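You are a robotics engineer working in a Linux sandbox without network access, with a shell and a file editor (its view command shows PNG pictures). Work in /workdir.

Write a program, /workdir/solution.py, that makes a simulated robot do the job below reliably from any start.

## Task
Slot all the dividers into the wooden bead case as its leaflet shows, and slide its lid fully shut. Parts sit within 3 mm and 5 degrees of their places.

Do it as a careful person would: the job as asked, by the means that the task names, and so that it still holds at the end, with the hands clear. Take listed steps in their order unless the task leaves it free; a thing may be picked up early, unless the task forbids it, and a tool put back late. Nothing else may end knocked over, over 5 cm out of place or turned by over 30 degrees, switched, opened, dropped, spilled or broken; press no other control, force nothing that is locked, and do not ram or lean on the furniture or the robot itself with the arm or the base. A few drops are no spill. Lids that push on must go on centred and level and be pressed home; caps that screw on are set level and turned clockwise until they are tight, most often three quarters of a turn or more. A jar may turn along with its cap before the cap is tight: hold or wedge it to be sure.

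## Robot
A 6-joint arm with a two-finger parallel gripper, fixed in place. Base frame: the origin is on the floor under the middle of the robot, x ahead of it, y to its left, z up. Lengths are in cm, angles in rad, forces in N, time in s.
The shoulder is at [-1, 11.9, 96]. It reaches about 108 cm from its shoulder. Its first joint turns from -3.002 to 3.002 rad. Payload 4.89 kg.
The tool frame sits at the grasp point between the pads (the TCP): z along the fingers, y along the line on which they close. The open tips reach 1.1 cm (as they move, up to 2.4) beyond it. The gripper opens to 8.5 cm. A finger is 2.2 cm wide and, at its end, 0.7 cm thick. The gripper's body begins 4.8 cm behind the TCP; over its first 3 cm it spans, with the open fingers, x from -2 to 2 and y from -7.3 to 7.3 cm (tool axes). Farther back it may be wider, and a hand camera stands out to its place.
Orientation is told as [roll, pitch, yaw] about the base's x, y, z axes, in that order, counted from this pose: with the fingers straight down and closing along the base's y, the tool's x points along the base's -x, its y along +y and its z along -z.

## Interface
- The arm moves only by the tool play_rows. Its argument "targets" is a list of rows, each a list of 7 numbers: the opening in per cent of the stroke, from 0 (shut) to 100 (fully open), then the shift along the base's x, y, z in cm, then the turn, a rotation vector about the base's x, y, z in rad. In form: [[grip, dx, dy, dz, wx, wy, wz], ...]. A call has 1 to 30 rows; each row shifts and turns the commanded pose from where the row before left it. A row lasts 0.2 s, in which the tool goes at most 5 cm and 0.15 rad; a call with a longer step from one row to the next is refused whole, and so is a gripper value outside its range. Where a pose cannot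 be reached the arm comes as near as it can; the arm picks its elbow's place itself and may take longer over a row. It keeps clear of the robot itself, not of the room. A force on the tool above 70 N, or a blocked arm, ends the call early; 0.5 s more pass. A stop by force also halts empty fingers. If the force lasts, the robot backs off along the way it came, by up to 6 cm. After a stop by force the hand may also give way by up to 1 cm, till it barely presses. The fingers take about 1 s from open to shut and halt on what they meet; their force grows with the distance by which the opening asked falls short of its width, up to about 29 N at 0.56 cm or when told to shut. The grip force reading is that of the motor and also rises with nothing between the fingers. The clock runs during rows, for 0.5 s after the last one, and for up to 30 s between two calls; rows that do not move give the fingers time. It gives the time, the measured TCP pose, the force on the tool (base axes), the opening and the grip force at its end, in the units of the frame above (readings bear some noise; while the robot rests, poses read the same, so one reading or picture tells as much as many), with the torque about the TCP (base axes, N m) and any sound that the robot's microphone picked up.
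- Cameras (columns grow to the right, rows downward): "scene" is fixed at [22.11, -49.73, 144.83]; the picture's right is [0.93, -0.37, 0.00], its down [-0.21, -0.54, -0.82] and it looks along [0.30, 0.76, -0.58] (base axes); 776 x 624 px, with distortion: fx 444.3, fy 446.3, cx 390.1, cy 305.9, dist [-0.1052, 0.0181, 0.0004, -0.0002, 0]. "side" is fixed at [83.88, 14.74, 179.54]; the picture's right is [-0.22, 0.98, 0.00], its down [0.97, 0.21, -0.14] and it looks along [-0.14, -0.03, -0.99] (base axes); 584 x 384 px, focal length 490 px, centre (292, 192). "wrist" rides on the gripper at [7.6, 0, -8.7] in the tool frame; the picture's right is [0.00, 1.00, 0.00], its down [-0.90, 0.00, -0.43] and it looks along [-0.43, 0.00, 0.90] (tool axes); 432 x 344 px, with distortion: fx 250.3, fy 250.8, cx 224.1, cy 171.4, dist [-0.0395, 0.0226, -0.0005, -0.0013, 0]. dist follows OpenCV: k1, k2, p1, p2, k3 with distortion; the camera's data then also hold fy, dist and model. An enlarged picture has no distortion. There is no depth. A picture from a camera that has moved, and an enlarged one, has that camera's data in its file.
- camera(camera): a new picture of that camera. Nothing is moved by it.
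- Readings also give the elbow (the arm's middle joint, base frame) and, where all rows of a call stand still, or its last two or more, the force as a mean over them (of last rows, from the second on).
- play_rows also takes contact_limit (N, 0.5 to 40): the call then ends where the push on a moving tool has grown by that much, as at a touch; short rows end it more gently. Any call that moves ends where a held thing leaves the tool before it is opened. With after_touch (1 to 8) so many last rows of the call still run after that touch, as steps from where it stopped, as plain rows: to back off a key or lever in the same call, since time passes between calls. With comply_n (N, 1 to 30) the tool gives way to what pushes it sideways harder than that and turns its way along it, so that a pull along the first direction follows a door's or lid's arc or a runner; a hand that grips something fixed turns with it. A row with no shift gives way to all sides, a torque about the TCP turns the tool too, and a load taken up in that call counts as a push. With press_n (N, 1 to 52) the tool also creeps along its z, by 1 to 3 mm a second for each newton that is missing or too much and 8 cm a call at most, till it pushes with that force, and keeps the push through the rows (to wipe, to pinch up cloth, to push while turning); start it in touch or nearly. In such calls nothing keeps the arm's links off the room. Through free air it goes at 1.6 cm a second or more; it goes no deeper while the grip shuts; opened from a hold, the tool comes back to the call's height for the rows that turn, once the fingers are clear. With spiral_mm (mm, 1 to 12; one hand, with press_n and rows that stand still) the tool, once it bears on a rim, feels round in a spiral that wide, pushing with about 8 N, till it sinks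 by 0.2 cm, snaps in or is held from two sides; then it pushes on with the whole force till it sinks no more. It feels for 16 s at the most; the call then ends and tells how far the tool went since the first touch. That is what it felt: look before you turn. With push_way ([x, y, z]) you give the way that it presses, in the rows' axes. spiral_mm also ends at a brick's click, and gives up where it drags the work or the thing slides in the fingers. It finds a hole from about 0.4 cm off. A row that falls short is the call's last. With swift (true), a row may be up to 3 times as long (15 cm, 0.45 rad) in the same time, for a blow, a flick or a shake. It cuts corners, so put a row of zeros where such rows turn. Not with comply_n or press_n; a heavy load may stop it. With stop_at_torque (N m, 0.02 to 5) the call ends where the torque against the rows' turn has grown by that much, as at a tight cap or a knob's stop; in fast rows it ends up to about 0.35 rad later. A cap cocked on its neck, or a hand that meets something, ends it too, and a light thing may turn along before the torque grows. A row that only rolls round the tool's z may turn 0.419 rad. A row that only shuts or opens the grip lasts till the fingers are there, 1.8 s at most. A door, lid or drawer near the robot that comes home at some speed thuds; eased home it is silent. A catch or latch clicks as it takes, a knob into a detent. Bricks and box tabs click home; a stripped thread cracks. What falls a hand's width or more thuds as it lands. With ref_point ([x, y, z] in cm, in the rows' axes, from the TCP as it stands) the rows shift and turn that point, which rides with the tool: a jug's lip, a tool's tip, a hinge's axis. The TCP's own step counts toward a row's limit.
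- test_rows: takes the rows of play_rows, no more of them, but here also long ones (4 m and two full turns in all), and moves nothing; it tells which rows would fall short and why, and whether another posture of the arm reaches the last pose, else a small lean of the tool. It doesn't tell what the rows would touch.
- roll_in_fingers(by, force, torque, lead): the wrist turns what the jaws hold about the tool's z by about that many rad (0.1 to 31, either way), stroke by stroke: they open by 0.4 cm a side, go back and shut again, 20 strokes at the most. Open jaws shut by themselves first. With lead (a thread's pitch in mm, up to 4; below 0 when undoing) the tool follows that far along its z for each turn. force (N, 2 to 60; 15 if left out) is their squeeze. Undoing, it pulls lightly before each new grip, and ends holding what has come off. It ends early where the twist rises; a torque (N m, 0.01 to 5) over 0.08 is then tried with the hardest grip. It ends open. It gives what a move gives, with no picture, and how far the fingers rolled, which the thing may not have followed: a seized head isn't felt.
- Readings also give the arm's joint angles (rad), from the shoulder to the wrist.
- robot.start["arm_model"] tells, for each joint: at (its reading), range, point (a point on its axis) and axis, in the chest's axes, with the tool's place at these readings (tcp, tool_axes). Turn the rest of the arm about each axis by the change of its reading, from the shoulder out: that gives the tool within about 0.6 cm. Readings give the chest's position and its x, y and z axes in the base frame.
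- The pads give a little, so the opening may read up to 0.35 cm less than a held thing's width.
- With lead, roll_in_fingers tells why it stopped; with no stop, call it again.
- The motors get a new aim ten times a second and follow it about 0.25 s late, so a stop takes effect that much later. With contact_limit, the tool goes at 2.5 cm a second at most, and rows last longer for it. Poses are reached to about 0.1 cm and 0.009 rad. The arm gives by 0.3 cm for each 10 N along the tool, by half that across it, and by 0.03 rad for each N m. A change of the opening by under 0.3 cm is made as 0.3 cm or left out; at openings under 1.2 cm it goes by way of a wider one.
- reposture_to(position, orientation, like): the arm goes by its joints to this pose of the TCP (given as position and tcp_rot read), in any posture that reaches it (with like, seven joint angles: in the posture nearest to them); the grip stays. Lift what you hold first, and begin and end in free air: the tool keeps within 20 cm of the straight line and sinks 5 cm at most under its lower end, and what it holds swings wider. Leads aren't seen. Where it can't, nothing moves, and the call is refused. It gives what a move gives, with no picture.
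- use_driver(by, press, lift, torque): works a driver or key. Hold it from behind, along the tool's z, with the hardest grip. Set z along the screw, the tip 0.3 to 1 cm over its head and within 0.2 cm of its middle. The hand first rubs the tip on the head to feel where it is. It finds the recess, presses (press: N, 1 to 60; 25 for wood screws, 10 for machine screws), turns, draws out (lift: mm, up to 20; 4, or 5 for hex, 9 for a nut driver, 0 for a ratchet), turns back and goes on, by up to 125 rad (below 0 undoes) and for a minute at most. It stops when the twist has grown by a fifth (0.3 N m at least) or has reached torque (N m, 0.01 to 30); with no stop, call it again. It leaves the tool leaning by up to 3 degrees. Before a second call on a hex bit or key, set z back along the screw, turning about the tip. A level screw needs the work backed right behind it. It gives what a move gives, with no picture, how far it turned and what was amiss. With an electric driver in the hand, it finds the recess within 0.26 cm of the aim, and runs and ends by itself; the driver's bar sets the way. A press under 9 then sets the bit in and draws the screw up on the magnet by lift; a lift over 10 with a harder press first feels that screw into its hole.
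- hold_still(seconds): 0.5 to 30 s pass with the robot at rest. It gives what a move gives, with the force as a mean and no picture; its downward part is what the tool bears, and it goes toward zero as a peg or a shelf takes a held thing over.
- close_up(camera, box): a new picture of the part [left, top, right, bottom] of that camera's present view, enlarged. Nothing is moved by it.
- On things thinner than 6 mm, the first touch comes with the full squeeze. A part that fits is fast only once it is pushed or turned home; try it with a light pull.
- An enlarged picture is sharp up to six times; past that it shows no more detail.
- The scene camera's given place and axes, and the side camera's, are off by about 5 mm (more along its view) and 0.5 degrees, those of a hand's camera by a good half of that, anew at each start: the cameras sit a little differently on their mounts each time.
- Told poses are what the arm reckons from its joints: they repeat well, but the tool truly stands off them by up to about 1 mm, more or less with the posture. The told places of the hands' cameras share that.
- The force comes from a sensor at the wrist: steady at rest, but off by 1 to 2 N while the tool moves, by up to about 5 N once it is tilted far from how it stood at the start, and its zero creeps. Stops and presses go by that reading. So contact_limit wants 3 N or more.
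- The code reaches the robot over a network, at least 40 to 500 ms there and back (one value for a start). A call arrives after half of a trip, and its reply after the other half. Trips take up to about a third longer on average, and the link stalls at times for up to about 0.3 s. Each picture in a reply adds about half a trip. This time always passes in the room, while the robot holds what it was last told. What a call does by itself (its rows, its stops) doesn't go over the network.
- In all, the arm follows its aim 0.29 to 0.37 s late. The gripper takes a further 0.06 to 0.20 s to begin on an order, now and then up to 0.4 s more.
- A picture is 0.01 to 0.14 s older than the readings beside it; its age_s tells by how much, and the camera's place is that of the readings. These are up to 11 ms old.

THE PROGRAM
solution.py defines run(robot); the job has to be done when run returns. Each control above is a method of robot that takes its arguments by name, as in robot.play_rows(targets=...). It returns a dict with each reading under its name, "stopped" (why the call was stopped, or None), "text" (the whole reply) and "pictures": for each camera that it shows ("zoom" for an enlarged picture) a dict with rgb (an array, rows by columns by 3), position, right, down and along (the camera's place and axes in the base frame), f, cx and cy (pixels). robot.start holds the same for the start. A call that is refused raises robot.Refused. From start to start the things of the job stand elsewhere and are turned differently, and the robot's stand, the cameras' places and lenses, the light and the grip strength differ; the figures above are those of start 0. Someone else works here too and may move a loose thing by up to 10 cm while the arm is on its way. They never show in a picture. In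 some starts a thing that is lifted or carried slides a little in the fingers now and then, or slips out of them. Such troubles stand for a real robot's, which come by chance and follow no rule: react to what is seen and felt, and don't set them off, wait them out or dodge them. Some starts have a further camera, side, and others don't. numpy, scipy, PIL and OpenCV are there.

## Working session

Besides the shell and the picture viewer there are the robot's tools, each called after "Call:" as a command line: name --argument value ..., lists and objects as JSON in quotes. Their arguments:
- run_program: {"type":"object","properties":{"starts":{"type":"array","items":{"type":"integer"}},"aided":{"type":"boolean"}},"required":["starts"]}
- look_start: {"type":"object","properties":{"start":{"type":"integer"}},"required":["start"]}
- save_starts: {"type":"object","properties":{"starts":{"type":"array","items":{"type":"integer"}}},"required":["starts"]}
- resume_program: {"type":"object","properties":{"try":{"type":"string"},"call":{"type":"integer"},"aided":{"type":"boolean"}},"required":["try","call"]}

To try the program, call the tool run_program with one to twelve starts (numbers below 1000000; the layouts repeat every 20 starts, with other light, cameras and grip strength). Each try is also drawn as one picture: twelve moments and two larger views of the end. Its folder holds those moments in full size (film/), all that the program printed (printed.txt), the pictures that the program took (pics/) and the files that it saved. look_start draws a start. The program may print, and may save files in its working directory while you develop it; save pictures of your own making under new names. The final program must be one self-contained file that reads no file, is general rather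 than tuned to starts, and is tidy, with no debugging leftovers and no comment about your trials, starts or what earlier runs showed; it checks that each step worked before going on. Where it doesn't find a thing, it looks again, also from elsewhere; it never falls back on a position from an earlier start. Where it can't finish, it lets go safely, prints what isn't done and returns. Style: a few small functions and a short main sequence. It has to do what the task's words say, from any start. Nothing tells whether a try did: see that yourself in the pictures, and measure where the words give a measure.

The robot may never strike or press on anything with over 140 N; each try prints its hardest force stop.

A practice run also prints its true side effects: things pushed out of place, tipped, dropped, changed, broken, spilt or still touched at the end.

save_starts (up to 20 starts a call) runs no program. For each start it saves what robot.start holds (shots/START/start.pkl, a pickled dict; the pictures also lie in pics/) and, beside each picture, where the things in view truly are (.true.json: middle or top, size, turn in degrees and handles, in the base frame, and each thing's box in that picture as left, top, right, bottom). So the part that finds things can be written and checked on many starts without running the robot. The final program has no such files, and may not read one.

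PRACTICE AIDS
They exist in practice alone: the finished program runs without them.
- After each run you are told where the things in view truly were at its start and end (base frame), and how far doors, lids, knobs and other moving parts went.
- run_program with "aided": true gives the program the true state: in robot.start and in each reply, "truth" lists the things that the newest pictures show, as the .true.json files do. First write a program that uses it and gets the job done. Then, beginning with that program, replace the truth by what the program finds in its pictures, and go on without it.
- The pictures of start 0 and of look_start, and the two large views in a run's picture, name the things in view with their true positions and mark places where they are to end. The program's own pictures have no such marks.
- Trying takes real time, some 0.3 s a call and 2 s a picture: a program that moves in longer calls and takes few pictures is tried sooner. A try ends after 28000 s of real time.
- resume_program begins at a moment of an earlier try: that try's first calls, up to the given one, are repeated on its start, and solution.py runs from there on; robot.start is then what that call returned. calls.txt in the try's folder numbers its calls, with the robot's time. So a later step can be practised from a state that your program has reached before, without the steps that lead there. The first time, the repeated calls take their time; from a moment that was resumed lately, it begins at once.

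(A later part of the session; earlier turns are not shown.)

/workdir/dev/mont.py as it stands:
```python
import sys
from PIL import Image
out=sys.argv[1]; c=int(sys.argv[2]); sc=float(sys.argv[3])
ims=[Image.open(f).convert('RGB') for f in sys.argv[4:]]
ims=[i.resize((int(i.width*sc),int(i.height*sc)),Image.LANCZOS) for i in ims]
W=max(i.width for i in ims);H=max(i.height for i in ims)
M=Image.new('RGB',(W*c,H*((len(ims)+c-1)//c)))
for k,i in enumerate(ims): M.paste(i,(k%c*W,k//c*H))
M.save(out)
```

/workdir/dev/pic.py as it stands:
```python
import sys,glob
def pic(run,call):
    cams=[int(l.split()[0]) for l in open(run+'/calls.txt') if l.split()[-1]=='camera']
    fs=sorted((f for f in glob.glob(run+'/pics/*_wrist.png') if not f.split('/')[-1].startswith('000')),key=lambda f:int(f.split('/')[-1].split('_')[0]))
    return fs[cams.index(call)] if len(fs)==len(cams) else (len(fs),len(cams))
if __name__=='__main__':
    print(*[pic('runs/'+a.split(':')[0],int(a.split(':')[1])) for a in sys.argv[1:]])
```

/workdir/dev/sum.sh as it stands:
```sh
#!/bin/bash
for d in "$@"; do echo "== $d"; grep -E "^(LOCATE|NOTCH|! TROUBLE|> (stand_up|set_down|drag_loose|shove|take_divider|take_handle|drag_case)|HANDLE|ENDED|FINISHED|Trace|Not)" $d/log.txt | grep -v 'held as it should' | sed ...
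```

Call:
run_program --starts '[260,261,262,263,264,265,266,267,268,269]'

```text
start 260: the program ran to its end; ended at 738 s after 327 calls; force stops 0; side effects: none; picture: runs/034_start260/film.png
truly, at the start (base frame, cm): wooden bead case middle [75.5, 5.4, 76.1], turned 88.0 degrees; long divider middle [84.1, 29.2, 76.0], turned -108.0 degrees; long divider middle [92.7, 26.4, 76.0], turned -108.0 degrees; short divider middle [78.4, 31.0, 76.0], turned -108.0 degrees; short divider middle [81.2, 30.1, 76.0], turned -108.0 degrees; short divider middle [87.0, 28.2, 76.0], turned -108.0 degrees; short divider middle [89.8, 27.3, 76.0], turned -108.0 degrees; short divider middle [95.5, 25.5, 76.0], turned -108.0 degrees; sliding lid middle [72.4, -14.7, 74.9], turned -5.0 degrees
truly, at the end (base frame, cm): wooden bead case middle [66.9, 5.4, 76.1], turned 87.0 degrees; long divider middle [65.0, 5.5, 75.8], turned 87.0 degrees; long divider middle [68.8, 5.3, 75.8], turned 87.0 degrees; short divider middle [66.7, -0.4, 75.8], turned -2.0 degrees; short divider middle [67.2, 11.2, 75.8], turned -3.0 degrees; short divider middle [66.9, 2.5, 75.8], turned -3.0 degrees; short divider middle [67.1, 8.2, 75.8], turned -3.0 degrees; short divider middle [66.9, 5.3, 75.8], turned -3.0 degrees; sliding lid middle [67.2, 5.4, 78.2], turned 87.0 degrees; case leaflet middle [95.1, -5.2, 88.9], turned -88.0 degrees; divider rack middle [84.5, 29.0, 74.8], turned -107.0 degrees
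FINISHED
0 troubles

start 261: the program ran to its end; ended at 735 s after 357 calls; force stops 0; side effects: none; picture: runs/034_start261/film.png
truly, at the start (base frame, cm): wooden bead case middle [71.6, 14.8, 76.1], turned -157.0 degrees; long divider middle [70.9, 39.8, 76.0], turned -80.0 degrees; long divider middle [79.7, 41.4, 76.0], turned -80.0 degrees; short divider middle [65.0, 38.7, 76.0], turned -80.0 degrees; short divider middle [67.9, 39.2, 76.0], turned -80.0 degrees; short divider middle [73.8, 40.3, 76.0], turned -80.0 degrees; short divider middle [76.8, 40.8, 76.0], turned -80.0 degrees; short divider middle [82.7, 41.9, 76.0], turned -80.0 degrees; sliding lid middle [71.7, -8.5, 74.9], turned -78.0 degrees; divider rack middle [73.8, 40.3, 74.8], turned -80.0 degrees; case leaflet middle [95.3, 12.7, 88.9], turned -94.0 degrees
truly, at the end (base frame, cm): wooden bead case middle [71.8, 14.3, 76.1], turned -155.0 degrees; long divider middle [72.6, 12.6, 75.8], turned 25.0 degrees; long divider middle [71.0, 16.1, 75.8], turned 25.0 degrees; short divider middle [77.0, 16.7, 75.8], turned -65.0 degrees; short divider middle [66.5, 11.9, 75.8], turned -65.0 degrees; short divider middle [74.4, 15.6, 75.8], turned -65.0 degrees; short divider middle [69.1, 13.1, 75.8], turned -65.0 degrees; short divider middle [71.8, 14.4, 75.8], turned -65.0 degrees; sliding lid middle [71.6, 14.6, 78.2], turned -155.0 degrees; case leaflet middle [95.3, 12.7, 88.9], turned -94.0 degrees; divider rack middle [74.0, 40.3, 74.8], turned -79.0 degrees
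FINISHED
3 troubles

start 262: the program ran to its end; ended at 633 s after 353 calls; force stops 0; side effects: none; picture: runs/034_start262/film.png
truly, at the start (base frame, cm): wooden bead case middle [67.0, 9.6, 76.1], turned 144.0 degrees; long divider middle [70.9, 33.2, 76.0], turned -95.0 degrees; long divider middle [79.9, 32.4, 76.0], turned -95.0 degrees; short divider middle [65.0, 33.7, 76.0], turned -95.0 degrees; short divider middle [67.9, 33.4, 76.0], turned -95.0 degrees; short divider middle [73.9, 32.9, 76.0], turned -95.0 degrees; short divider middle [76.9, 32.7, 76.0], turned -95.0 degrees; short divider middle [82.9, 32.2, 76.0], turned -95.0 degrees; sliding lid middle [78.7, -14.0, 74.9], turned -81.0 degrees; divider rack middle [73.9, 32.9, 74.8], turned -95.0 degrees; case leaflet middle [93.4, 10.1, 88.9], turned -90.0 degrees
truly, at the end (base frame, cm): wooden bead case middle [64.7, 9.3, 76.1], turned 145.0 degrees; long divider middle [63.6, 7.7, 75.8], turned 145.0 degrees; long divider middle [65.8, 10.8, 75.8], turned 145.0 degrees; short divider middle [69.5, 5.9, 75.8], turned -125.0 degrees; short divider middle [60.0, 12.7, 75.8], turned -125.0 degrees; short divider middle [67.0, 7.6, 75.8], turned -125.0 degrees; short divider middle [62.3, 11.0, 75.8], turned -125.0 degrees; short divider middle [64.6, 9.3, 75.8], turned -125.0 degrees; sliding lid middle [64.9, 9.5, 78.2], turned 145.0 degrees; case leaflet middle [93.4, 10.1, 88.9], turned -90.0 degrees; divider rack middle [73.8, 32.9, 74.8], turned -95.0 degrees
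FINISHED
0 troubles

start 263: the program ran to its end; ended at 1118 s after 576 calls; force stops 0; side effects: none; picture: runs/034_start263/film.png
truly, at the start (base frame, cm): wooden bead case middle [73.9, -2.0, 76.1], turned 93.0 degrees; long divider middle [61.2, 32.1, 76.0], turned -81.0 degrees; long divider middle [70.1, 33.4, 76.0], turned -81.0 degrees; short divider middle [55.3, 31.2, 76.0], turned -81.0 degrees; short divider middle [58.3, 31.6, 76.0], turned -81.0 degrees; short divider middle [64.2, 32.5, 76.0], turned -81.0 degrees; short divider middle [67.2, 33.0, 76.0], turned -81.0 degrees; short divider middle [73.1, 33.8, 76.0], turned -81.0 degrees; sliding lid middle [56.9, -16.1, 74.9], turned 100.0 degrees; sample stand middle [77.1, -30.5, 82.3], turned -70.0 degrees; pink melon bead middle [60.1, -41.0, 75.8], turned -90.0 degrees; gold spacer bead middle [65.3, -41.0, 75.4], turned -90.0 degrees; pin board middle [67.9, -41.0, 74.7], turned -90.0 degrees; purple round bead middle [70.5, -41.0, 75.7], turned -90.0 degrees; yellow round bead middle [75.7, -41.0, 75.7], turned -90.0 degrees
truly, at the end (base frame, cm): wooden bead case middle [68.4, -0.4, 76.3], turned 33.0 degrees; long divider middle [67.4, 1.3, 76.0], turned 33.0 degrees; long divider middle [73.8, -36.7, 74.1], turned -11.0 degrees; short divider middle [55.4, 31.2, 76.0], turned -82.0 degrees; short divider middle [58.4, 31.6, 76.0], turned -82.0 degrees; short divider middle [64.3, 32.5, 76.0], turned -82.0 degrees; short divider middle [67.2, 33.0, 76.0], turned -81.0 degrees; short divider middle [73.2, 33.9, 76.0], turned -81.0 degrees; sliding lid middle [56.9, -16.1, 74.9], turned 100.0 degrees; yellow round bead middle [75.5, -42.0, 75.7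], turned -93.0 degrees; purple round bead middle [70.3, -41.7, 75.7], turned -93.0 degrees; sample stand middle [78.7, -29.6, 82.3], turned -90.0 degrees; pin board middle [67.8, -41.6, 74.7], turned -93.0 degrees; gold spacer bead middle [65.2, -41.4, 75.4], turned -93.0 degrees; pink melon bead middle [60.0, -41.1, 75.8], turned -93.0 degrees; bare pen middle [71.1, -54.0, 82.2], turned -90.0 degrees
Not done: 6 of 7 dividers aren't in, and the lid isn't shut (the fingers missed the long divider).
26 troubles

start 264: the program ran to its end; ended at 607 s after 328 calls; force stops 0; side effects: none; picture: runs/034_start264/film.png
truly, at the start (base frame, cm): wooden bead case middle [74.6, 4.0, 76.1], turned -123.0 degrees; long divider middle [70.4, 28.4, 76.0], turned -101.0 degrees; long divider middle [79.2, 26.7, 76.0], turned -101.0 degrees; short divider middle [64.5, 29.5, 76.0], turned -101.0 degrees; short divider middle [67.4, 28.9, 76.0], turned -101.0 degrees; short divider middle [73.3, 27.8, 76.0], turned -101.0 degrees; short divider middle [76.3, 27.2, 76.0], turned -101.0 degrees; short divider middle [82.1, 26.1, 76.0], turned -101.0 degrees; sliding lid middle [74.5, -18.6, 74.9], turned 17.0 degrees; pink melon bead middle [70.1, -46.0, 75.8], turned -90.0 degrees
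truly, at the end (base frame, cm): wooden bead case middle [75.0, 3.9, 76.1], turned -123.0 degrees; long divider middle [76.7, 2.9, 75.8], turned 57.0 degrees; long divider middle [73.5, 4.9, 75.8], turned 57.0 degrees; short divider middle [78.2, 8.7, 75.8], turned 147.0 degrees; short divider middle [71.9, -1.0, 75.8], turned -33.0 degrees; short divider middle [76.7, 6.3, 75.8], turned -33.0 degrees; short divider middle [73.5, 1.4, 75.8], turned -33.0 degrees; short divider middle [75.0, 3.9, 75.8], turned -33.0 degrees; sliding lid middle [74.8, 4.0, 78.2], turned -123.0 degrees; case leaflet middle [96.3, -5.7, 88.9], turned -89.0 degrees; divider rack middle [73.3, 27.8, 74.8], turned -100.0 degrees
FINISHED
0 troubles

start 265: the program ran to its end; ended at 670 s after 335 calls; force stops 0; side effects: none; picture: runs/034_start265/film.png
truly, at the start (base frame, cm): wooden bead case middle [71.6, 0.1, 76.1], turned 96.0 degrees; long divider middle [74.9, 30.4, 76.0], turned -90.0 degrees; long divider middle [83.9, 30.4, 76.0], turned -90.0 degrees; short divider middle [68.9, 30.4, 76.0], turned -90.0 degrees; short divider middle [71.9, 30.4, 76.0], turned -90.0 degrees; short divider middle [77.9, 30.4, 76.0], turned -90.0 degrees; short divider middle [80.9, 30.4, 76.0], turned -90.0 degrees; short divider middle [86.9, 30.4, 76.0], turned -90.0 degrees; sliding lid middle [71.8, -23.5, 74.9], turned 108.0 degrees; divider rack middle [77.9, 30.4, 74.8], turned -90.0 degrees
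truly, at the end (base frame, cm): wooden bead case middle [69.1, 0.0, 76.1], turned 83.0 degrees; long divider middle [67.2, 0.2, 75.8], turned -97.0 degrees; long divider middle [71.0, -0.2, 75.8], turned -97.0 degrees; short divider middle [68.4, -5.8, 75.8], turned -7.0 degrees; short divider middle [69.8, 5.8, 75.8], turned -7.0 degrees; short divider middle [68.7, -2.8, 75.8], turned -7.0 degrees; short divider middle [69.5, 2.9, 75.8], turned -7.0 degrees; short divider middle [69.1, 0.0, 75.8], turned -7.0 degrees; sliding lid middle [69.4, 0.0, 78.2], turned 83.0 degrees; case leaflet middle [96.8, 1.9, 88.9], turned -97.0 degrees; divider rack middle [77.7, 30.4, 74.8], turned -90.0 degrees; sample stand middle [87.1, -35.5, 82.3], turned -70.0 degrees
FINISHED
3 troubles

start 266: the program ran to its end; ended at 663 s after 353 calls; force stops 0; side effects: none; picture: runs/034_start266/film.png
truly, at the start (base frame, cm): wooden bead case middle [78.1, -10.2, 76.1], turned 160.0 degrees; long divider middle [76.2, 21.5, 76.0], turned -114.0 degrees; long divider middle [84.4, 17.8, 76.0], turned -114.0 degrees; short divider middle [70.8, 24.0, 76.0], turned -114.0 degrees; short divider middle [73.5, 22.8, 76.0], turned -114.0 degrees; short divider middle [79.0, 20.3, 76.0], turned -114.0 degrees; short divider middle [81.7, 19.0, 76.0], turned -114.0 degrees; short divider middle [87.2, 16.6, 76.0], turned -114.0 degrees; sliding lid middle [77.6, -36.5, 74.9], turned 102.0 degrees
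truly, at the end (base frame, cm): wooden bead case middle [79.8, -17.1, 76.1], turned 162.0 degrees; long divider middle [79.2, -18.9, 75.8], turned 161.0 degrees; long divider middle [80.4, -15.3, 75.8], turned 161.0 degrees; short divider middle [85.3, -18.9, 75.8], turned -108.0 degrees; short divider middle [74.3, -15.3, 75.8], turned -109.0 degrees; short divider middle [82.5, -18.1, 75.8], turned -108.0 degrees; short divider middle [77.0, -16.2, 75.8], turned -109.0 degrees; short divider middle [79.7, -17.1, 75.8], turned -108.0 degrees; sliding lid middle [79.9, -16.8, 78.2], turned 162.0 degrees; case leaflet middle [102.0, -8.5, 88.9], turned -92.0 degrees; sample stand middle [92.1, -45.5, 82.3], turned -70.0 degrees; divider rack middle [79.2, 20.2, 74.8], turned -115.0 degrees
FINISHED
1 troubles

start 267: the program ran to its end; ended at 645 s after 343 calls; force stops 0; side effects: none; picture: runs/034_start267/film.png
truly, at the start (base frame, cm): wooden bead case middle [57.7, 10.0, 76.1], turned 83.0 degrees; long divider middle [73.3, 34.4, 76.0], turned -81.0 degrees; long divider middle [82.2, 35.8, 76.0], turned -81.0 degrees; short divider middle [67.4, 33.4, 76.0], turned -81.0 degrees; short divider middle [70.3, 33.9, 76.0], turned -81.0 degrees; short divider middle [76.2, 34.8, 76.0], turned -81.0 degrees; short divider middle [79.2, 35.3, 76.0], turned -81.0 degrees; short divider middle [85.1, 36.3, 76.0], turned -81.0 degrees; sliding lid middle [65.6, -11.9, 74.9], turned 3.0 degrees; case leaflet middle [83.2, 2.2, 88.9], turned -90.0 degrees
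truly, at the end (base frame, cm): wooden bead case middle [55.5, 10.1, 76.1], turned 84.0 degrees; long divider middle [53.6, 10.3, 75.8], turned 84.0 degrees; long divider middle [57.4, 9.9, 75.8], turned 84.0 degrees; short divider middle [54.9, 4.4, 75.8], turned -6.0 degrees; short divider middle [56.1, 15.9, 75.8], turned -6.0 degrees; short divider middle [55.2, 7.3, 75.8], turned -6.0 degrees; short divider middle [55.8, 13.0, 75.8], turned -6.0 degrees; short divider middle [55.4, 10.1, 75.8], turned -6.0 degrees; sliding lid middle [55.8, 10.2, 78.2], turned 84.0 degrees; case leaflet middle [83.2, 2.2, 88.9], turned -90.0 degrees; divider rack middle [75.3, 34.7, 74.8], turned -80.0 degrees
FINISHED
0 troubles

start 268: the program ran to its end; ended at 614 s after 330 calls; force stops 0; side effects: none; picture: runs/034_start268/film.png
truly, at the start (base frame, cm): wooden bead case middle [60.2, -4.8, 76.1], turned -11.0 degrees; long divider middle [60.8, 18.5, 76.0], turned -102.0 degrees; long divider middle [69.6, 16.6, 76.0], turned -102.0 degrees; short divider middle [55.0, 19.8, 76.0], turned -102.0 degrees; short divider middle [57.9, 19.2, 76.0], turned -102.0 degrees; short divider middle [63.7, 17.9, 76.0], turned -102.0 degrees; short divider middle [66.7, 17.3, 76.0], turned -102.0 degrees; short divider middle [72.5, 16.0, 76.0], turned -102.0 degrees; sliding lid middle [56.8, -31.5, 74.9], turned 83.0 degrees; divider rack middle [63.7, 17.9, 74.8], turned -102.0 degrees; case leaflet middle [83.1, 2.3, 88.9], turned -88.0 degrees
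truly, at the end (base frame, cm): wooden bead case middle [60.2, -4.3, 76.1], turned -11.0 degrees; long divider middle [60.6, -2.4, 75.8], turned 169.0 degrees; long divider middle [59.9, -6.2, 75.8], turned 169.0 degrees; short divider middle [54.5, -3.2, 75.8], turned -101.0 degrees; short divider middle [57.4, -3.8, 75.8], turned -101.0 degrees; short divider middle [63.1, -4.9, 75.8], turned -101.0 degrees; short divider middle [66.0, -5.4, 75.8], turned -101.0 degrees; short divider middle [60.2, -4.3, 75.8], turned -101.0 degrees; sliding lid middle [60.2, -4.6, 78.2], turned -11.0 degrees; case leaflet middle [83.1, 2.3, 88.9], turned -88.0 degrees; divider rack middle [64.0, 17.9, 74.8], turned -101.0 degrees; sample stand middle [72.1, -40.5, 82.3], turned -70.0 degrees
FINISHED
1 troubles

start 269: the program ran to its end; ended at 702 s after 370 calls; force stops 0; side effects: none; picture: runs/034_start269/film.png
truly, at the start (base frame, cm): wooden bead case middle [70.3, -6.6, 76.1], turned 51.0 degrees; long divider middle [69.1, 19.2, 76.0], turned -91.0 degrees; long divider middle [78.1, 19.1, 76.0], turned -91.0 degrees; short divider middle [63.1, 19.3, 76.0], turned -91.0 degrees; short divider middle [66.1, 19.2, 76.0], turned -91.0 degrees; short divider middle [72.1, 19.1, 76.0], turned -91.0 degrees; short divider middle [75.1, 19.1, 76.0], turned -91.0 degrees; short divider middle [81.1, 19.0, 76.0], turned -91.0 degrees; sliding lid middle [66.9, -29.4, 74.9], turned -171.0 degrees; divider rack middle [72.1, 19.1, 74.8], turned -91.0 degrees; case leaflet middle [89.9, 1.4, 88.9], turned -90.0 degrees
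truly, at the end (base frame, cm): wooden bead case middle [62.0, -7.1, 76.1], turned 35.0 degrees; long divider middle [60.9, -5.6, 75.8], turned 35.0 degrees; long divider middle [63.1, -8.7, 75.8], turned 35.0 degrees; short divider middle [57.4, -10.5, 75.8], turned 125.0 degrees; short divider middle [66.8, -3.8, 75.8], turned 125.0 degrees; short divider middle [59.7, -8.8, 75.8], turned -55.0 degrees; short divider middle [64.4, -5.5, 75.8], turned -55.0 degrees; short divider middle [62.1, -7.1, 75.8], turned 125.0 degrees; sliding lid middle [62.2, -7.3, 78.2], turned 35.0 degrees; case leaflet middle [89.9, 1.4, 88.9], turned -90.0 degrees; divider rack middle [70.8, 19.2, 74.8], turned -90.0 degrees; sample stand middle [82.1, -45.5, 82.3], turned -70.0 degrees
FINISHED
1 troubles
```

```bash
cd /workdir && W=420 dev/sum.sh runs/034_start263; grep -h INHAND runs/034_start*/log.txt | tr '\n' ' '; for d in runs/034_start*; do echo $d; grep "^! TROUBLE" $d/log.txt | grep -v "held as it should" | cut -c1-110 | head -4; done
```

```text
== runs/034_start263

> take_divider | top 0.29 | 
> take_divider | top 0.27 | ! slot_in the stopped 1.8 cm above the floor | ! true_up the fingers missed the | 
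LOCATE 1 [69.65, -35.34, 74.85] [-18.7, -4.4, 84.2] TRUE None | ! pick_up the fingers missed the | 
LOCATE 2 [70.12, -35.03, 74.15] [-16.7, -0.4, -87.6] TRUE None | ! pick_up the fingers missed the | 
LOCATE 3 [70.1, -34.98, 74.12] [-16.4, -0.1, 87.1] TRUE None | > drag_loose | ! pick_up the lies out of grasp | 
LOCATE 4 [71.12, -35.35, 74.17] [-16.4, -0.1, 87.8] TRUE None | ! pick_up the fingers missed the | 
LOCATE 5 [70.94, -35.3, 74.29] [-16.6, -1.1, -85.6] TRUE None | ! pick_up the fingers missed the | 
LOCATE 6 [71.07, -35.33, 74.21] [-16.6, -0.5, -85.7] TRUE None | > drag_loose | ! pick_up the lies out of grasp | 
LOCATE 7 [71.59, -35.51, 74.27] [-16.5, -0.2, -87.8] TRUE None | ! pick_up the fingers missed the | 
LOCATE 8 [71.59, -35.55, 74.24] [-16.5, -0.1, -87.6] TRUE None | ! pick_up the fingers missed the | 
LOCATE 9 [71.62, -35.55, 74.24] [-16.6, -0.3, -88.7] TRUE None | > drag_loose | ! pick_up the lies out of grasp | 
LOCATE 10 [71.92, -35.6, 74.26] [-16.9, -1.3, -87.7] TRUE None | ! pick_up the fingers missed the | 
LOCATE 11 [71.85, -35.59, 74.34] [-16.8, -1.9, -88.1] TRUE None | ! pick_up the fingers missed the | 
LOCATE 12 [71.99, -35.64, 74.18] [-17.2, -0.9, -89.2] TRUE None | > drag_loose | ! pick_up the lies out of grasp | 
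LOCATE 13 [71.36, -36.99, 74.27] [-11.7, -1.2, 87.8] TRUE None | ! pick_up the fingers missed the | 
LOCATE 14 [71.28, -36.99, 74.23] [-11.7, -0.9, 88.0] TRUE None | ! pick_up the fingers missed the | 
LOCATE 15 [71.33, -37.0, 74.25] [-11.7, -1.1, 89.0] TRUE None | > drag_loose | ! pick_up the lies out of grasp | 
LOCATE 16 [73.09, -37.47, 74.34] [-11.5, -0.4, 85.2] TRUE None | ! pick_up the fingers missed the | 
LOCATE 17 [73.02, -37.48, 74.32] [-10.9, -1.5, 86.7] TRUE None | ! pick_up the fingers missed the | 
LOCATE 18 [73.07, -37.5, 74.3] [-11.6, -0.3, 86.6] TRUE None | > drag_loose | ! pick_up the lies out of grasp | 
LOCATE 19 [73.4, -37.59, 74.22] [-11.7, 0.2, 85.9] TRUE None | ! pick_up the fingers missed the | 
LOCATE 20 [73.37, -37.61, 74.24] [-11.6, 0.3, 86.0] TRUE None | ! pick_up the fingers missed the | 
LOCATE 21 [73.6, -37.74, 74.24] [-11.2, -1.2, -88.7] TRUE None | > drag_loose | ! pick_up the lies out of grasp | 
LOCATE 22 [73.86, -36.74, 74.26] [-10.7, -0.7, -88.0] TRUE None | ! pick_up the fingers missed the | 
LOCATE 23 [73.92, -36.74, 74.18] [-10.9, -0.4, -88.3] TRUE None | ! pick_up the fingers missed the | Not done: 6 of 7 dividers aren't in, and the lid isn't shut (the fingers missed the). | Not done: 6 of 7 dividers aren't in, and the lid isn't shut (the fingers missed the). | 

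INHAND [0.166, 0.028, -0.0] INHAND [0.016, -0.012, -0.0] INHAND [0.107, 0.033, 0.0] INHAND [0.027, -0.026, 0.0] INHAND [0.013, 0.002, 0.0] INHAND [0.002, -0.02, 0.0] INHAND [0.052, 0.013, 0.0] INHAND [0.009, -0.034, 0.0] INHAND [0.115, -0.066, 0.0] INHAND [-0.008, 0.031, 0.0] INHAND [0.014, 0.035, 0.0] INHAND [0.006, -0.021, 0.0] INHAND [0.021, 0.037, -0.0] INHAND [0.008, -0.01, -0.0] INHAND [0.053, -0.013, 0.0] INHAND [0.003, -0.017, -0.0] INHAND [0.088, 0.038, 0.0] INHAND [0.013, 0.012, 0.0] runs/034_start260
runs/034_start261
! TROUBLE in slot_in stopped in row 6: the held thing left the tool; the commanded pose is now the measured on
runs/034_start262
runs/034_start263
! TROUBLE in slot_in the long divider stopped 1.8 cm above the floor
! TROUBLE in true_up the fingers missed the long divider
! TROUBLE in pick_up the fingers missed the long divider
! TROUBLE in pick_up the fingers missed the long divider
runs/034_start264
runs/034_start265
! TROUBLE in slot_in stopped in row 5: the held thing left the tool; the commanded pose is now the measured on
runs/034_start266
! TROUBLE in calibrate the views of the case disagree
runs/034_start267
runs/034_start268
! TROUBLE in sight_rack no short divider is in the rack
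runs/034_start269
! TROUBLE in calibrate the views of the case disagree
```

View /workdir/runs/034_start263/film.png

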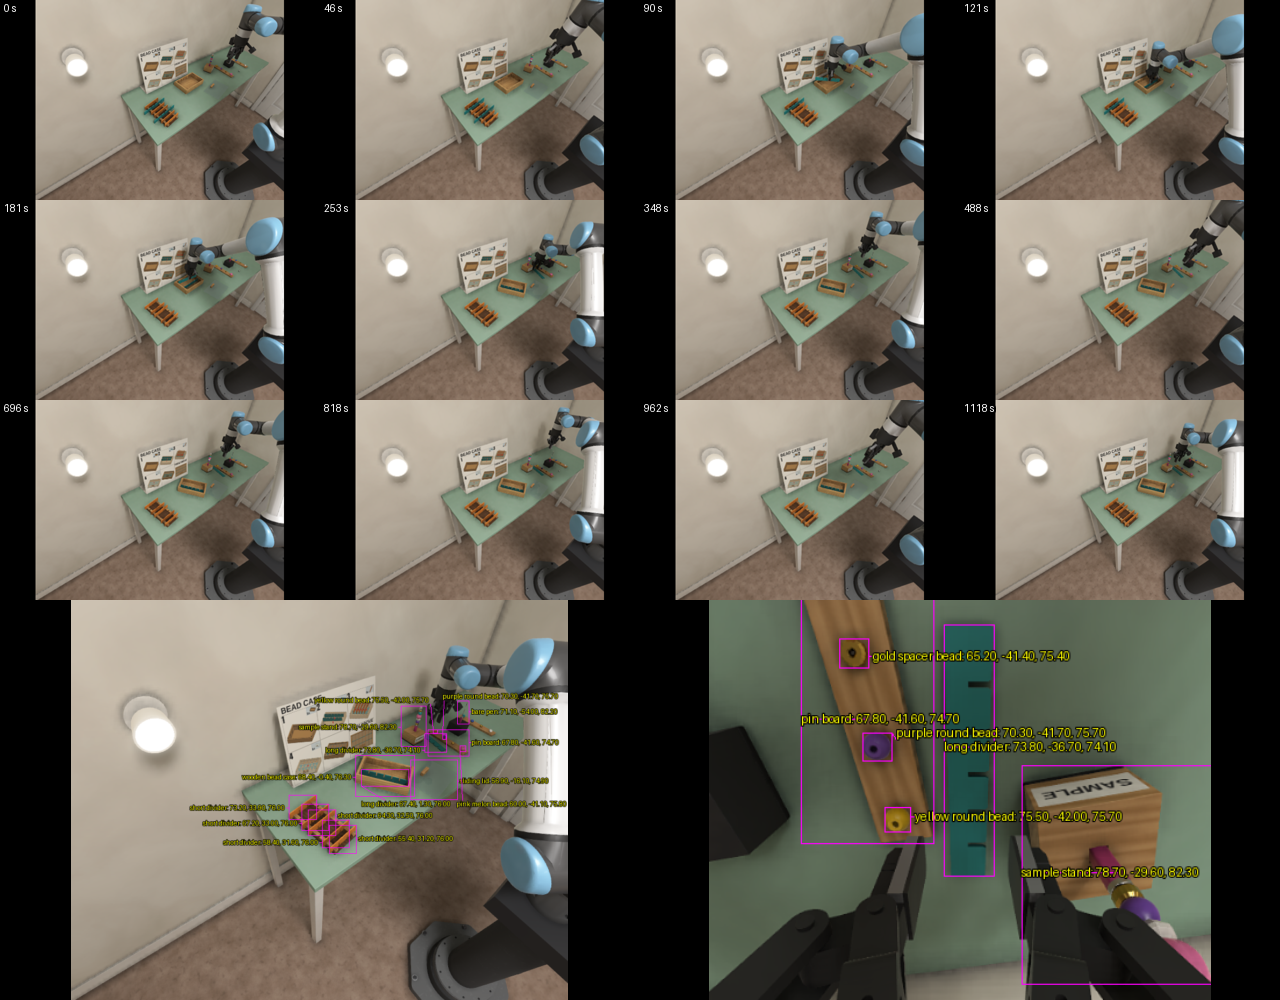

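```bash
cd /workdir && awk '/^> fill_slot long/{n++} n>=2{print} /LOCATE 2 /{exit}' runs/034_start263/log.txt | grep -v "search" | cut -c1-200 | tail -n +18
```

```text
  75 t155.2 n5 [69.92, 34.88, 79.52] [0.002, 0.002, -1.419] F [0.8, 0.2, -0.6] gap 0.29 
< take_divider [1.51, -0.0, -2.94] [0.0, 0.0, 0.0]
> slot_in long divider
  76 t162.0 n30 [68.99, 24.43, 84.45] [0.003, -0.002, 1.623] F [1.0, 0.2, 0.2] gap 0.29 
  77 t165.0 n11 [75.76, -3.33, 84.31] [0.003, -0.002, 1.623] F [0.3, 0.6, 0.0] gap 0.29 
  78 camera 
    fit case [73.73, -1.98, 73.94] [93.2, 0.0, 0.0] d [0.0, 0.07, 0.0] [0.4, 0.0, 0.0] share 1.00 n [66, 50, 0] err 0.028
> true_up long divider
  79 t167.4 n6 [71.04, 1.4, 83.67] [0.004, -0.002, 0.846] F [0.6, 0.1, 0.6] gap 0.29 
  80 t170.0 n12 [71.09, 1.36, 81.08] [0.003, -0.002, 0.849] F [-0.1, 0.1, 2.1] gap 0.29 stopped in row 10: the force on the tool changed b
  81 camera 
    fit long divider [72.13, 2.54, 78.14] [48.8, -0.0, 0.2] d [-0.04, -0.01, 0.0] [0.2, 0.0, 0.0] share 1.00 n [24, 6, 22] err 0.119
  82 t171.4 n2 [71.05, 1.39, 82.08] [0.003, -0.002, 0.849] F [0.7, 0.3, 0.2] gap 0.29 
< true_up [1.57, -0.01, -2.94] [0.2, 0.1, 0.0]
  83 camera 
    fit long divider [72.1, 2.58, 79.14] [49.0, -0.0, 0.2] d [-0.04, -0.01, 0.0] [0.1, 0.0, 0.0] share 0.94 n [21, 6, 22] err 0.179
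NOTCH long divider [2.6999999999999997] 0.27
  84 t173.5 n5 [75.28, -3.4, 82.05] [0.002, 0.0, 1.372] F [0.9, 0.5, 0.0] gap 0.29 
  85 camera 
    fit long divider [75.58, -1.95, 79.11] [78.7, 0.1, 0.1] d [-0.14, -0.01, 0.0] [-0.1, 0.0, 0.0] share 0.85 n [24, 6, 14] err 0.190
    fit case [73.74, -1.96, 73.94] [93.3, 0.0, 0.0] d [0.01, -0.01, 0.0] [0.0, 0.0, 0.0] share 0.99 n [71, 44, 0] err 0.061
  86 t174.8 n1 [75.34, -3.31, 81.72] [0.0, 0.0, 1.37] F [0.3, 0.2, 0.5] gap 0.29 
  87 t175.8 n1 [75.34, -3.31, 81.71] [0.0, 0.0, 1.379] F [0.5, 0.1, 0.4] gap 0.29 
  88 t178.6 n10 [75.44, -3.21, 80.54] [0.002, 0.0, 1.486] F [0.5, 0.3, 0.0] gap 0.29 
  89 t180.9 n10 [75.45, -3.23, 80.1] [0.002, -0.002, 1.486] F [0.2, -0.5, 0.6] gap 0.29 stopped in row 8: the force on the tool changed by
  90 t182.8 n6 [75.72, -3.39, 80.09] [0.002, -0.003, 1.623] F [0.3, 1.2, 0.5] gap 0.29 
  91 camera 
    fit long divider [75.71, -1.99, 77.15] [92.5, -0.1, 0.1] d [-0.18, -0.05, 0.0] [-0.5, 0.0, 0.0] share 0.83 n [22, 6, 15] err 0.346
    fit case [73.75, -2.03, 73.94] [93.2, 0.0, 0.0] d [-0.06, -0.01, 0.0] [-0.0, 0.0, 0.0] share 0.99 n [59, 48, 0] err 0.047
  92 t184.1 n1 [75.72, -3.39, 80.1] [0.002, -0.003, 1.63] F [0.3, 0.5, 0.4] gap 0.29 
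  93 t185.1 n1 [75.62, -3.35, 80.1] [0.002, -0.003, 1.64] F [-0.1, 0.0, 0.3] gap 0.29 
  94 t186.1 n1 [75.62, -3.35, 80.09] [0.002, -0.003, 1.639] F [0.1, 0.1, 0.4] gap 0.29 
  95 t187.1 n1 [75.69, -3.29, 80.08] [0.002, -0.003, 1.64] F [0.4, -0.9, 0.2] gap 0.29 
  96 t189.3 n17 [75.68, -3.31, 79.06] [0.002, -0.007, 1.639] F [0.8, 0.3, -0.5] gap 0.29 stopped in row 8: the force on the tool changed by
! TROUBLE in slot_in the long divider stopped 1.8 cm above the floor
  97 t191.3 n6 [75.66, -3.33, 84.48] [0.0, 0.007, 1.639] F [0.3, 0.4, -2.0] gap 0.29 
> slot_in long divider
  98 t192.6 n2 [75.77, -3.38, 84.41] [-0.001, 0.009, 1.628] F [0.3, 0.2, -1.7] gap 0.29 
  99 camera 
    fit case [73.76, -2.36, 73.94] [92.3, 0.0, 0.0] d [-0.33, 0.01, 0.0] [-0.9, 0.0, 0.0] share 0.42 n [0, 49, 0] err 0.605
> find_case
  100 t197.8 n21 [73.81, -2.01, 96.06] [-0.005, 0.011, 0.005] F [-0.1, 0.3, 0.5] gap 0.29 
  101 camera 
    fit case [74.43, -2.08, 73.94] [94.1, 0.0, 0.0] d [-0.09, -0.68, 0.0] [0.8, 0.0, 0.0] share 0.02 n [0, 2, 2] err 0.983
    fit case [68.32, -0.37, 73.94] [32.9, 0.0, 0.0] d [-1.39, 0.47, 0.0] [0.9, 0.0, 0.0] share 0.92 n [77, 57, 0] err 0.212
    fit case [90.62, 12.25, 73.94] [90.2, 0.0, 0.0] d [-0.17, -1.38, 0.0] [2.2, 0.0, 0.0] share 0.43 n [41, 8, 3] err 0.587
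    fit case [72.41, -35.99, 73.94] [20.1, 0.0, 0.0] d [0.38, -4.0, 0.0] [16.1, 0.0, 0.0] share 0.96 n [18, 10, 16] err 0.086
    fit case [93.92, 16.27, 73.94] [-179.9, 0.0, 0.0] d [-1.17, -0.8, 0.0] [0.1, 0.0, 0.0] share 0.43 n [8, 50, 1] err 0.602
  102 t204.0 n20 [71.75, -38.24, 84.48] [-0.004, 0.007, 0.347] F [0.4, 1.1, 0.1] gap 0.29 
> true_up long divider
  103 t206.3 n7 [74.74, -32.34, 83.98] [-0.002, 0.004, -0.436] F [-2.4, 0.1, 4.4] gap 0.32 
  104 t207.7 n12 [74.79, -32.35, 83.96] [-0.002, 0.004, -0.434] F [0.1, 1.2, 1.8] gap 0.32 stopped in row 3: the force on the tool changed by
  105 camera 
    fit long divider [76.15, -33.0, 78.14] [-24.2, 0.0, -0.1] d [-0.05, -0.01, 0.0] [0.5, 0.0, 0.0] share 0.83 n [28, 6, 11] err 0.396
  106 t209.5 n1 [74.79, -32.38, 83.85] [-0.002, 0.003, -0.443] F [0.1, 1.4, 0.3] gap 1.31 
  107 t211.2 n6 [74.82, -32.37, 82.65] [0.0, 0.004, -0.433] F [0.3, 0.7, 0.9] gap 1.31 stopped in row 5: the force on the tool changed by
  108 t212.2 n1 [74.83, -32.37, 82.65] [-0.002, 0.004, -0.433] F [0.3, 0.7, 0.7] gap 1.31 
! TROUBLE in true_up the fingers missed the long divider
  109 t213.3 n2 [74.9, -32.4, 84.39] [-0.002, 0.004, -0.433] F [0.1, 0.8, -0.2] gap 1.31 
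> slot_in long divider
! TROUBLE in slot_in the long divider isn't held as it should be
  110 t214.3 n1 [74.84, -32.45, 84.52] [0.005, -0.007, -0.433] F [0.4, 0.8, -0.3] gap 1.31 
  111 t215.3 n1 [74.84, -32.45, 84.48] [0.0, 0.004, -0.433] F [0.4, 0.4, -0.3] gap 1.31 
> fill_slot long divider
> pick_up long divider
> find_loose long divider
  112 t218.2 n11 [74.84, -32.4, 98.87] [-0.003, 0.0, 0.0] F [0.5, -0.1, 0.2] gap 1.27 
  113 camera 
    fit case [72.87, -35.32, 73.94] [20.8, 0.0, 0.0] d [0.66, 0.46, 0.0] [0.7, 0.0, 0.0] share 0.07 n [5, 6, 0] err 0.956
  114 t219.5 n1 [74.83, -32.41, 99.9] [-0.002, -0.002, 0.0] F [0.2, 0.5, -0.1] gap 1.27 
  115 t222.3 n10 [48.0, -19.85, 112.92] [-0.005, -0.299, -0.002] F [-0.7, 0.9, 0.4] gap 1.27 
  116 camera 
  117 t225.0 n8 [48.04, 5.02, 112.92] [-0.004, -0.298, 0.005] F [0.1, 0.5, 0.0] gap 1.27 
  118 camera 
  119 t227.8 n8 [48.01, 30.01, 112.95] [-0.004, -0.298, 0.005] F [-0.2, 0.0, -0.1] gap 1.27 
  120 camera 
  121 t236.1 n30 [67.1, -28.39, 94.85] [0.0, 0.002, -0.344] F [0.4, 0.1, 0.5] gap 1.27 
  122 t237.9 n5 [68.46, -45.54, 94.86] [0.0, 0.003, -0.344] F [0.1, -0.2, 0.1] gap 1.27 
  123 camera 
  124 t240.5 n8 [75.31, -26.68, 94.89] [-0.004, 0.004, -0.344] F [0.4, 0.3, -0.2] gap 1.27 
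  125 camera 
  126 t242.2 n3 [71.88, -36.12, 94.85] [0.0, 0.0, -0.344] F [0.3, -0.1, 0.1] gap 1.27 
  127 camera 
LOCATE 1 long divider [69.65, -35.34, 74.85] [-18.7, -4.4, 84.2] TRUE None
  128 t245.3 n5 [73.75, -36.74, 81.01] [-0.002, -0.077, -0.326] F [0.1, 0.4, 0.8] gap 3.8 
  129 t250.3 n26 [73.76, -36.76, 77.2] [-0.002, -0.079, -0.326] F [0.1, 0.4, 1.0] gap 3.8 stopped in row 22: the force on the tool changed b
  130 t251.9 n1 [73.76, -36.76, 77.21] [-0.002, -0.079, -0.326] F [0.0, 0.0, 0.8] gap 0.0 
  131 t253.5 n1 [73.76, -36.76, 77.21] [-0.002, -0.079, -0.326] F [0.2, 0.2, 0.6] gap 3.8 
! TROUBLE in pick_up the fingers missed the long divider
  132 t255.8 n8 [73.74, -36.76, 84.43] [0.003, -0.003, -0.327] F [0.8, 0.1, -0.3] gap 3.8 
> fill_slot long divider
> pick_up long divider
> find_loose long divider
  133 t257.7 n5 [73.76, -36.74, 98.93] [-0.003, 0.0, 0.003] F [0.8, 0.3, -0.2] gap 3.8 
  134 camera 
    fit case [72.54, -35.49, 73.94] [21.3, 0.0, 0.0] d [0.29, 0.42, 0.0] [1.2, 0.0, 0.0] share 0.06 n [6, 3, 0] err 0.969
  135 t259.0 n1 [73.72, -36.74, 99.96] [-0.003, 0.0, 0.002] F [0.5, 0.1, 0.2] gap 3.8 
  136 t261.7 n10 [48.0, -19.93, 112.91] [-0.005, -0.297, 0.0] F [0.0, 0.4, 0.0] gap 3.8 
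  137 camera 
  138 t264.4 n8 [47.92, 5.09, 112.97] [0.0, -0.296, -0.002] F [-0.7, 0.2, 0.0] gap 3.8 
  139 camera 
  140 t267.0 n8 [47.95, 30.03, 112.97] [-0.002, -0.298, -0.002] F [-0.4, 0.7, 0.3] gap 3.8 
  141 camera 
  142 t275.2 n30 [67.14, -28.02, 94.91] [0.0, 0.004, -0.277] F [0.6, -0.2, -0.2] gap 3.8 
  143 t277.1 n5 [68.57, -45.07, 94.85] [0.0, 0.002, -0.277] F [0.5, 0.1, -0.1] gap 3.8 
  144 camera 
  145 t279.7 n8 [74.15, -25.86, 94.93] [-0.003, 0.003, -0.278] F [0.7, 1.0, 0.5] gap 3.8 
  146 camera 
  147 t281.3 n3 [71.33, -35.42, 94.9] [0.0, 0.002, -0.278] F [-0.1, 0.5, 1.0] gap 3.8 
  148 camera 
LOCATE 2 long divider [70.12, -35.03, 74.15] [-16.7, -0.4, -87.6] TRUE None
```

```bash
cd /workdir && python3 dev/mont.py /tmp/m.png 2 1.5 $(python3 dev/pic.py 034_start263:83 034_start263:85 034_start263:91 034_start263:99); awk '/^> fill_slot long/{n++} n==1{print}' runs/034_start263/log.txt | grep -v "search" | cut -c1-200 | tail -n 34
```

```text
> true_up long divider
  42 t90.4 n7 [71.32, 1.41, 83.67] [-0.002, 0.002, 0.834] F [0.6, -0.1, 0.1] gap 0.29 
  43 t93.1 n12 [71.36, 1.39, 81.07] [-0.002, 0.0, 0.836] F [0.2, 0.5, 1.5] gap 0.29 stopped in row 10: the force on the tool changed b
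  44 camera 
    fit long divider [72.38, 2.49, 78.14] [48.0, 0.0, -0.1] d [-0.0, -0.01, 0.0] [0.1, 0.0, 0.0] share 1.00 n [24, 6, 22] err 0.062
  45 t94.5 n2 [71.33, 1.41, 82.05] [-0.002, 0.002, 0.836] F [0.5, 0.3, 0.4] gap 0.29 
< true_up [1.5, -0.01, -2.93] [0.1, 0.0, 0.0]
  46 camera 
    fit long divider [72.34, 2.5, 79.12] [48.0, 0.1, -0.1] d [-0.01, 0.0, -0.0] [0.0, 0.0, -0.0] share 1.00 n [24, 6, 22] err 0.053
NOTCH long divider [2.6999999999999997] 0.29
  47 t96.6 n5 [71.52, -3.58, 82.01] [0.0, -0.003, 1.36] F [0.4, 0.4, 0.2] gap 0.29 
  48 camera 
    fit long divider [71.83, -2.14, 79.08] [78.1, -0.2, -0.0] d [-0.08, 0.01, 0.0] [0.0, 0.0, 0.0] share 1.00 n [24, 6, 22] err 0.069
    fit case [73.81, -1.98, 73.94] [92.8, 0.0, 0.0] d [0.02, -0.0, 0.0] [0.0, 0.0, 0.0] share 0.93 n [61, 48, 0] err 0.124
  49 t97.8 n1 [71.5, -3.55, 81.7] [0.0, -0.003, 1.36] F [0.3, 0.3, 0.5] gap 0.29 
  50 t98.8 n1 [71.65, -3.51, 81.68] [0.0, -0.003, 1.368] F [0.5, 0.2, 0.3] gap 0.29 
  51 t101.6 n10 [71.77, -3.55, 80.54] [0.002, -0.003, 1.475] F [0.3, 0.4, 0.4] gap 0.29 
  52 t104.1 n10 [71.79, -3.56, 80.08] [0.002, -0.002, 1.475] F [0.2, 0.4, 1.5] gap 0.29 stopped in row 9: the force on the tool changed by
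  53 t106.0 n6 [71.92, -3.54, 80.09] [-0.005, 0.003, 1.613] F [0.6, -0.2, 0.6] gap 0.29 
  54 camera 
    fit long divider [71.94, -2.13, 77.16] [92.1, 0.2, -0.3] d [-0.14, -0.06, 0.0] [-0.5, 0.0, 0.0] share 0.94 n [24, 6, 19] err 0.290
    fit case [73.8, -1.97, 73.94] [92.9, 0.0, 0.0] d [0.0, 0.0, 0.0] [0.0, 0.0, 0.0] share 0.96 n [61, 48, 0] err 0.278
  55 t107.3 n1 [71.83, -3.45, 80.1] [-0.005, 0.003, 1.62] F [0.7, -0.2, 0.7] gap 0.29 
  56 t108.3 n1 [71.91, -3.51, 80.1] [-0.006, 0.002, 1.629] F [0.4, 0.2, 0.4] gap 0.29 
  57 t109.3 n1 [71.91, -3.49, 80.1] [0.002, -0.003, 1.628] F [0.0, -0.4, 0.6] gap 0.29 
  58 t113.4 n18 [71.93, -3.47, 77.29] [0.002, -0.003, 1.628] F [0.2, 0.0, 1.2] gap 0.29 stopped in row 17: the force on the tool changed b
  59 t114.6 n1 [71.94, -3.47, 77.29] [0.002, -0.003, 1.628] F [0.5, -0.3, 1.2] gap 1.27 
  60 t116.1 n4 [71.89, -3.45, 80.82] [0.002, -0.001, 1.628] F [0.6, 0.7, 0.2] gap 1.27 
> press_home long divider
  61 t117.7 n1 [71.65, -1.37, 80.81] [-0.005, 0.004, 1.62] F [0.5, 0.4, 0.9] gap 0.0 
  62 t118.7 n1 [71.65, -1.37, 80.81] [-0.005, 0.004, 1.62] F [0.6, 0.3, 1.0] gap 0.0 
  63 t121.4 n9 [71.69, -1.38, 79.49] [-0.005, 0.004, 1.62] F [0.4, -0.2, 1.2] gap 0.0 stopped in row 9: the force on the tool changed by
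  64 t122.4 n1 [71.66, -1.39, 80.5] [-0.005, 0.004, 1.62] F [0.4, 0.0, 0.4] gap 0.0 
< press_home -0.03
```

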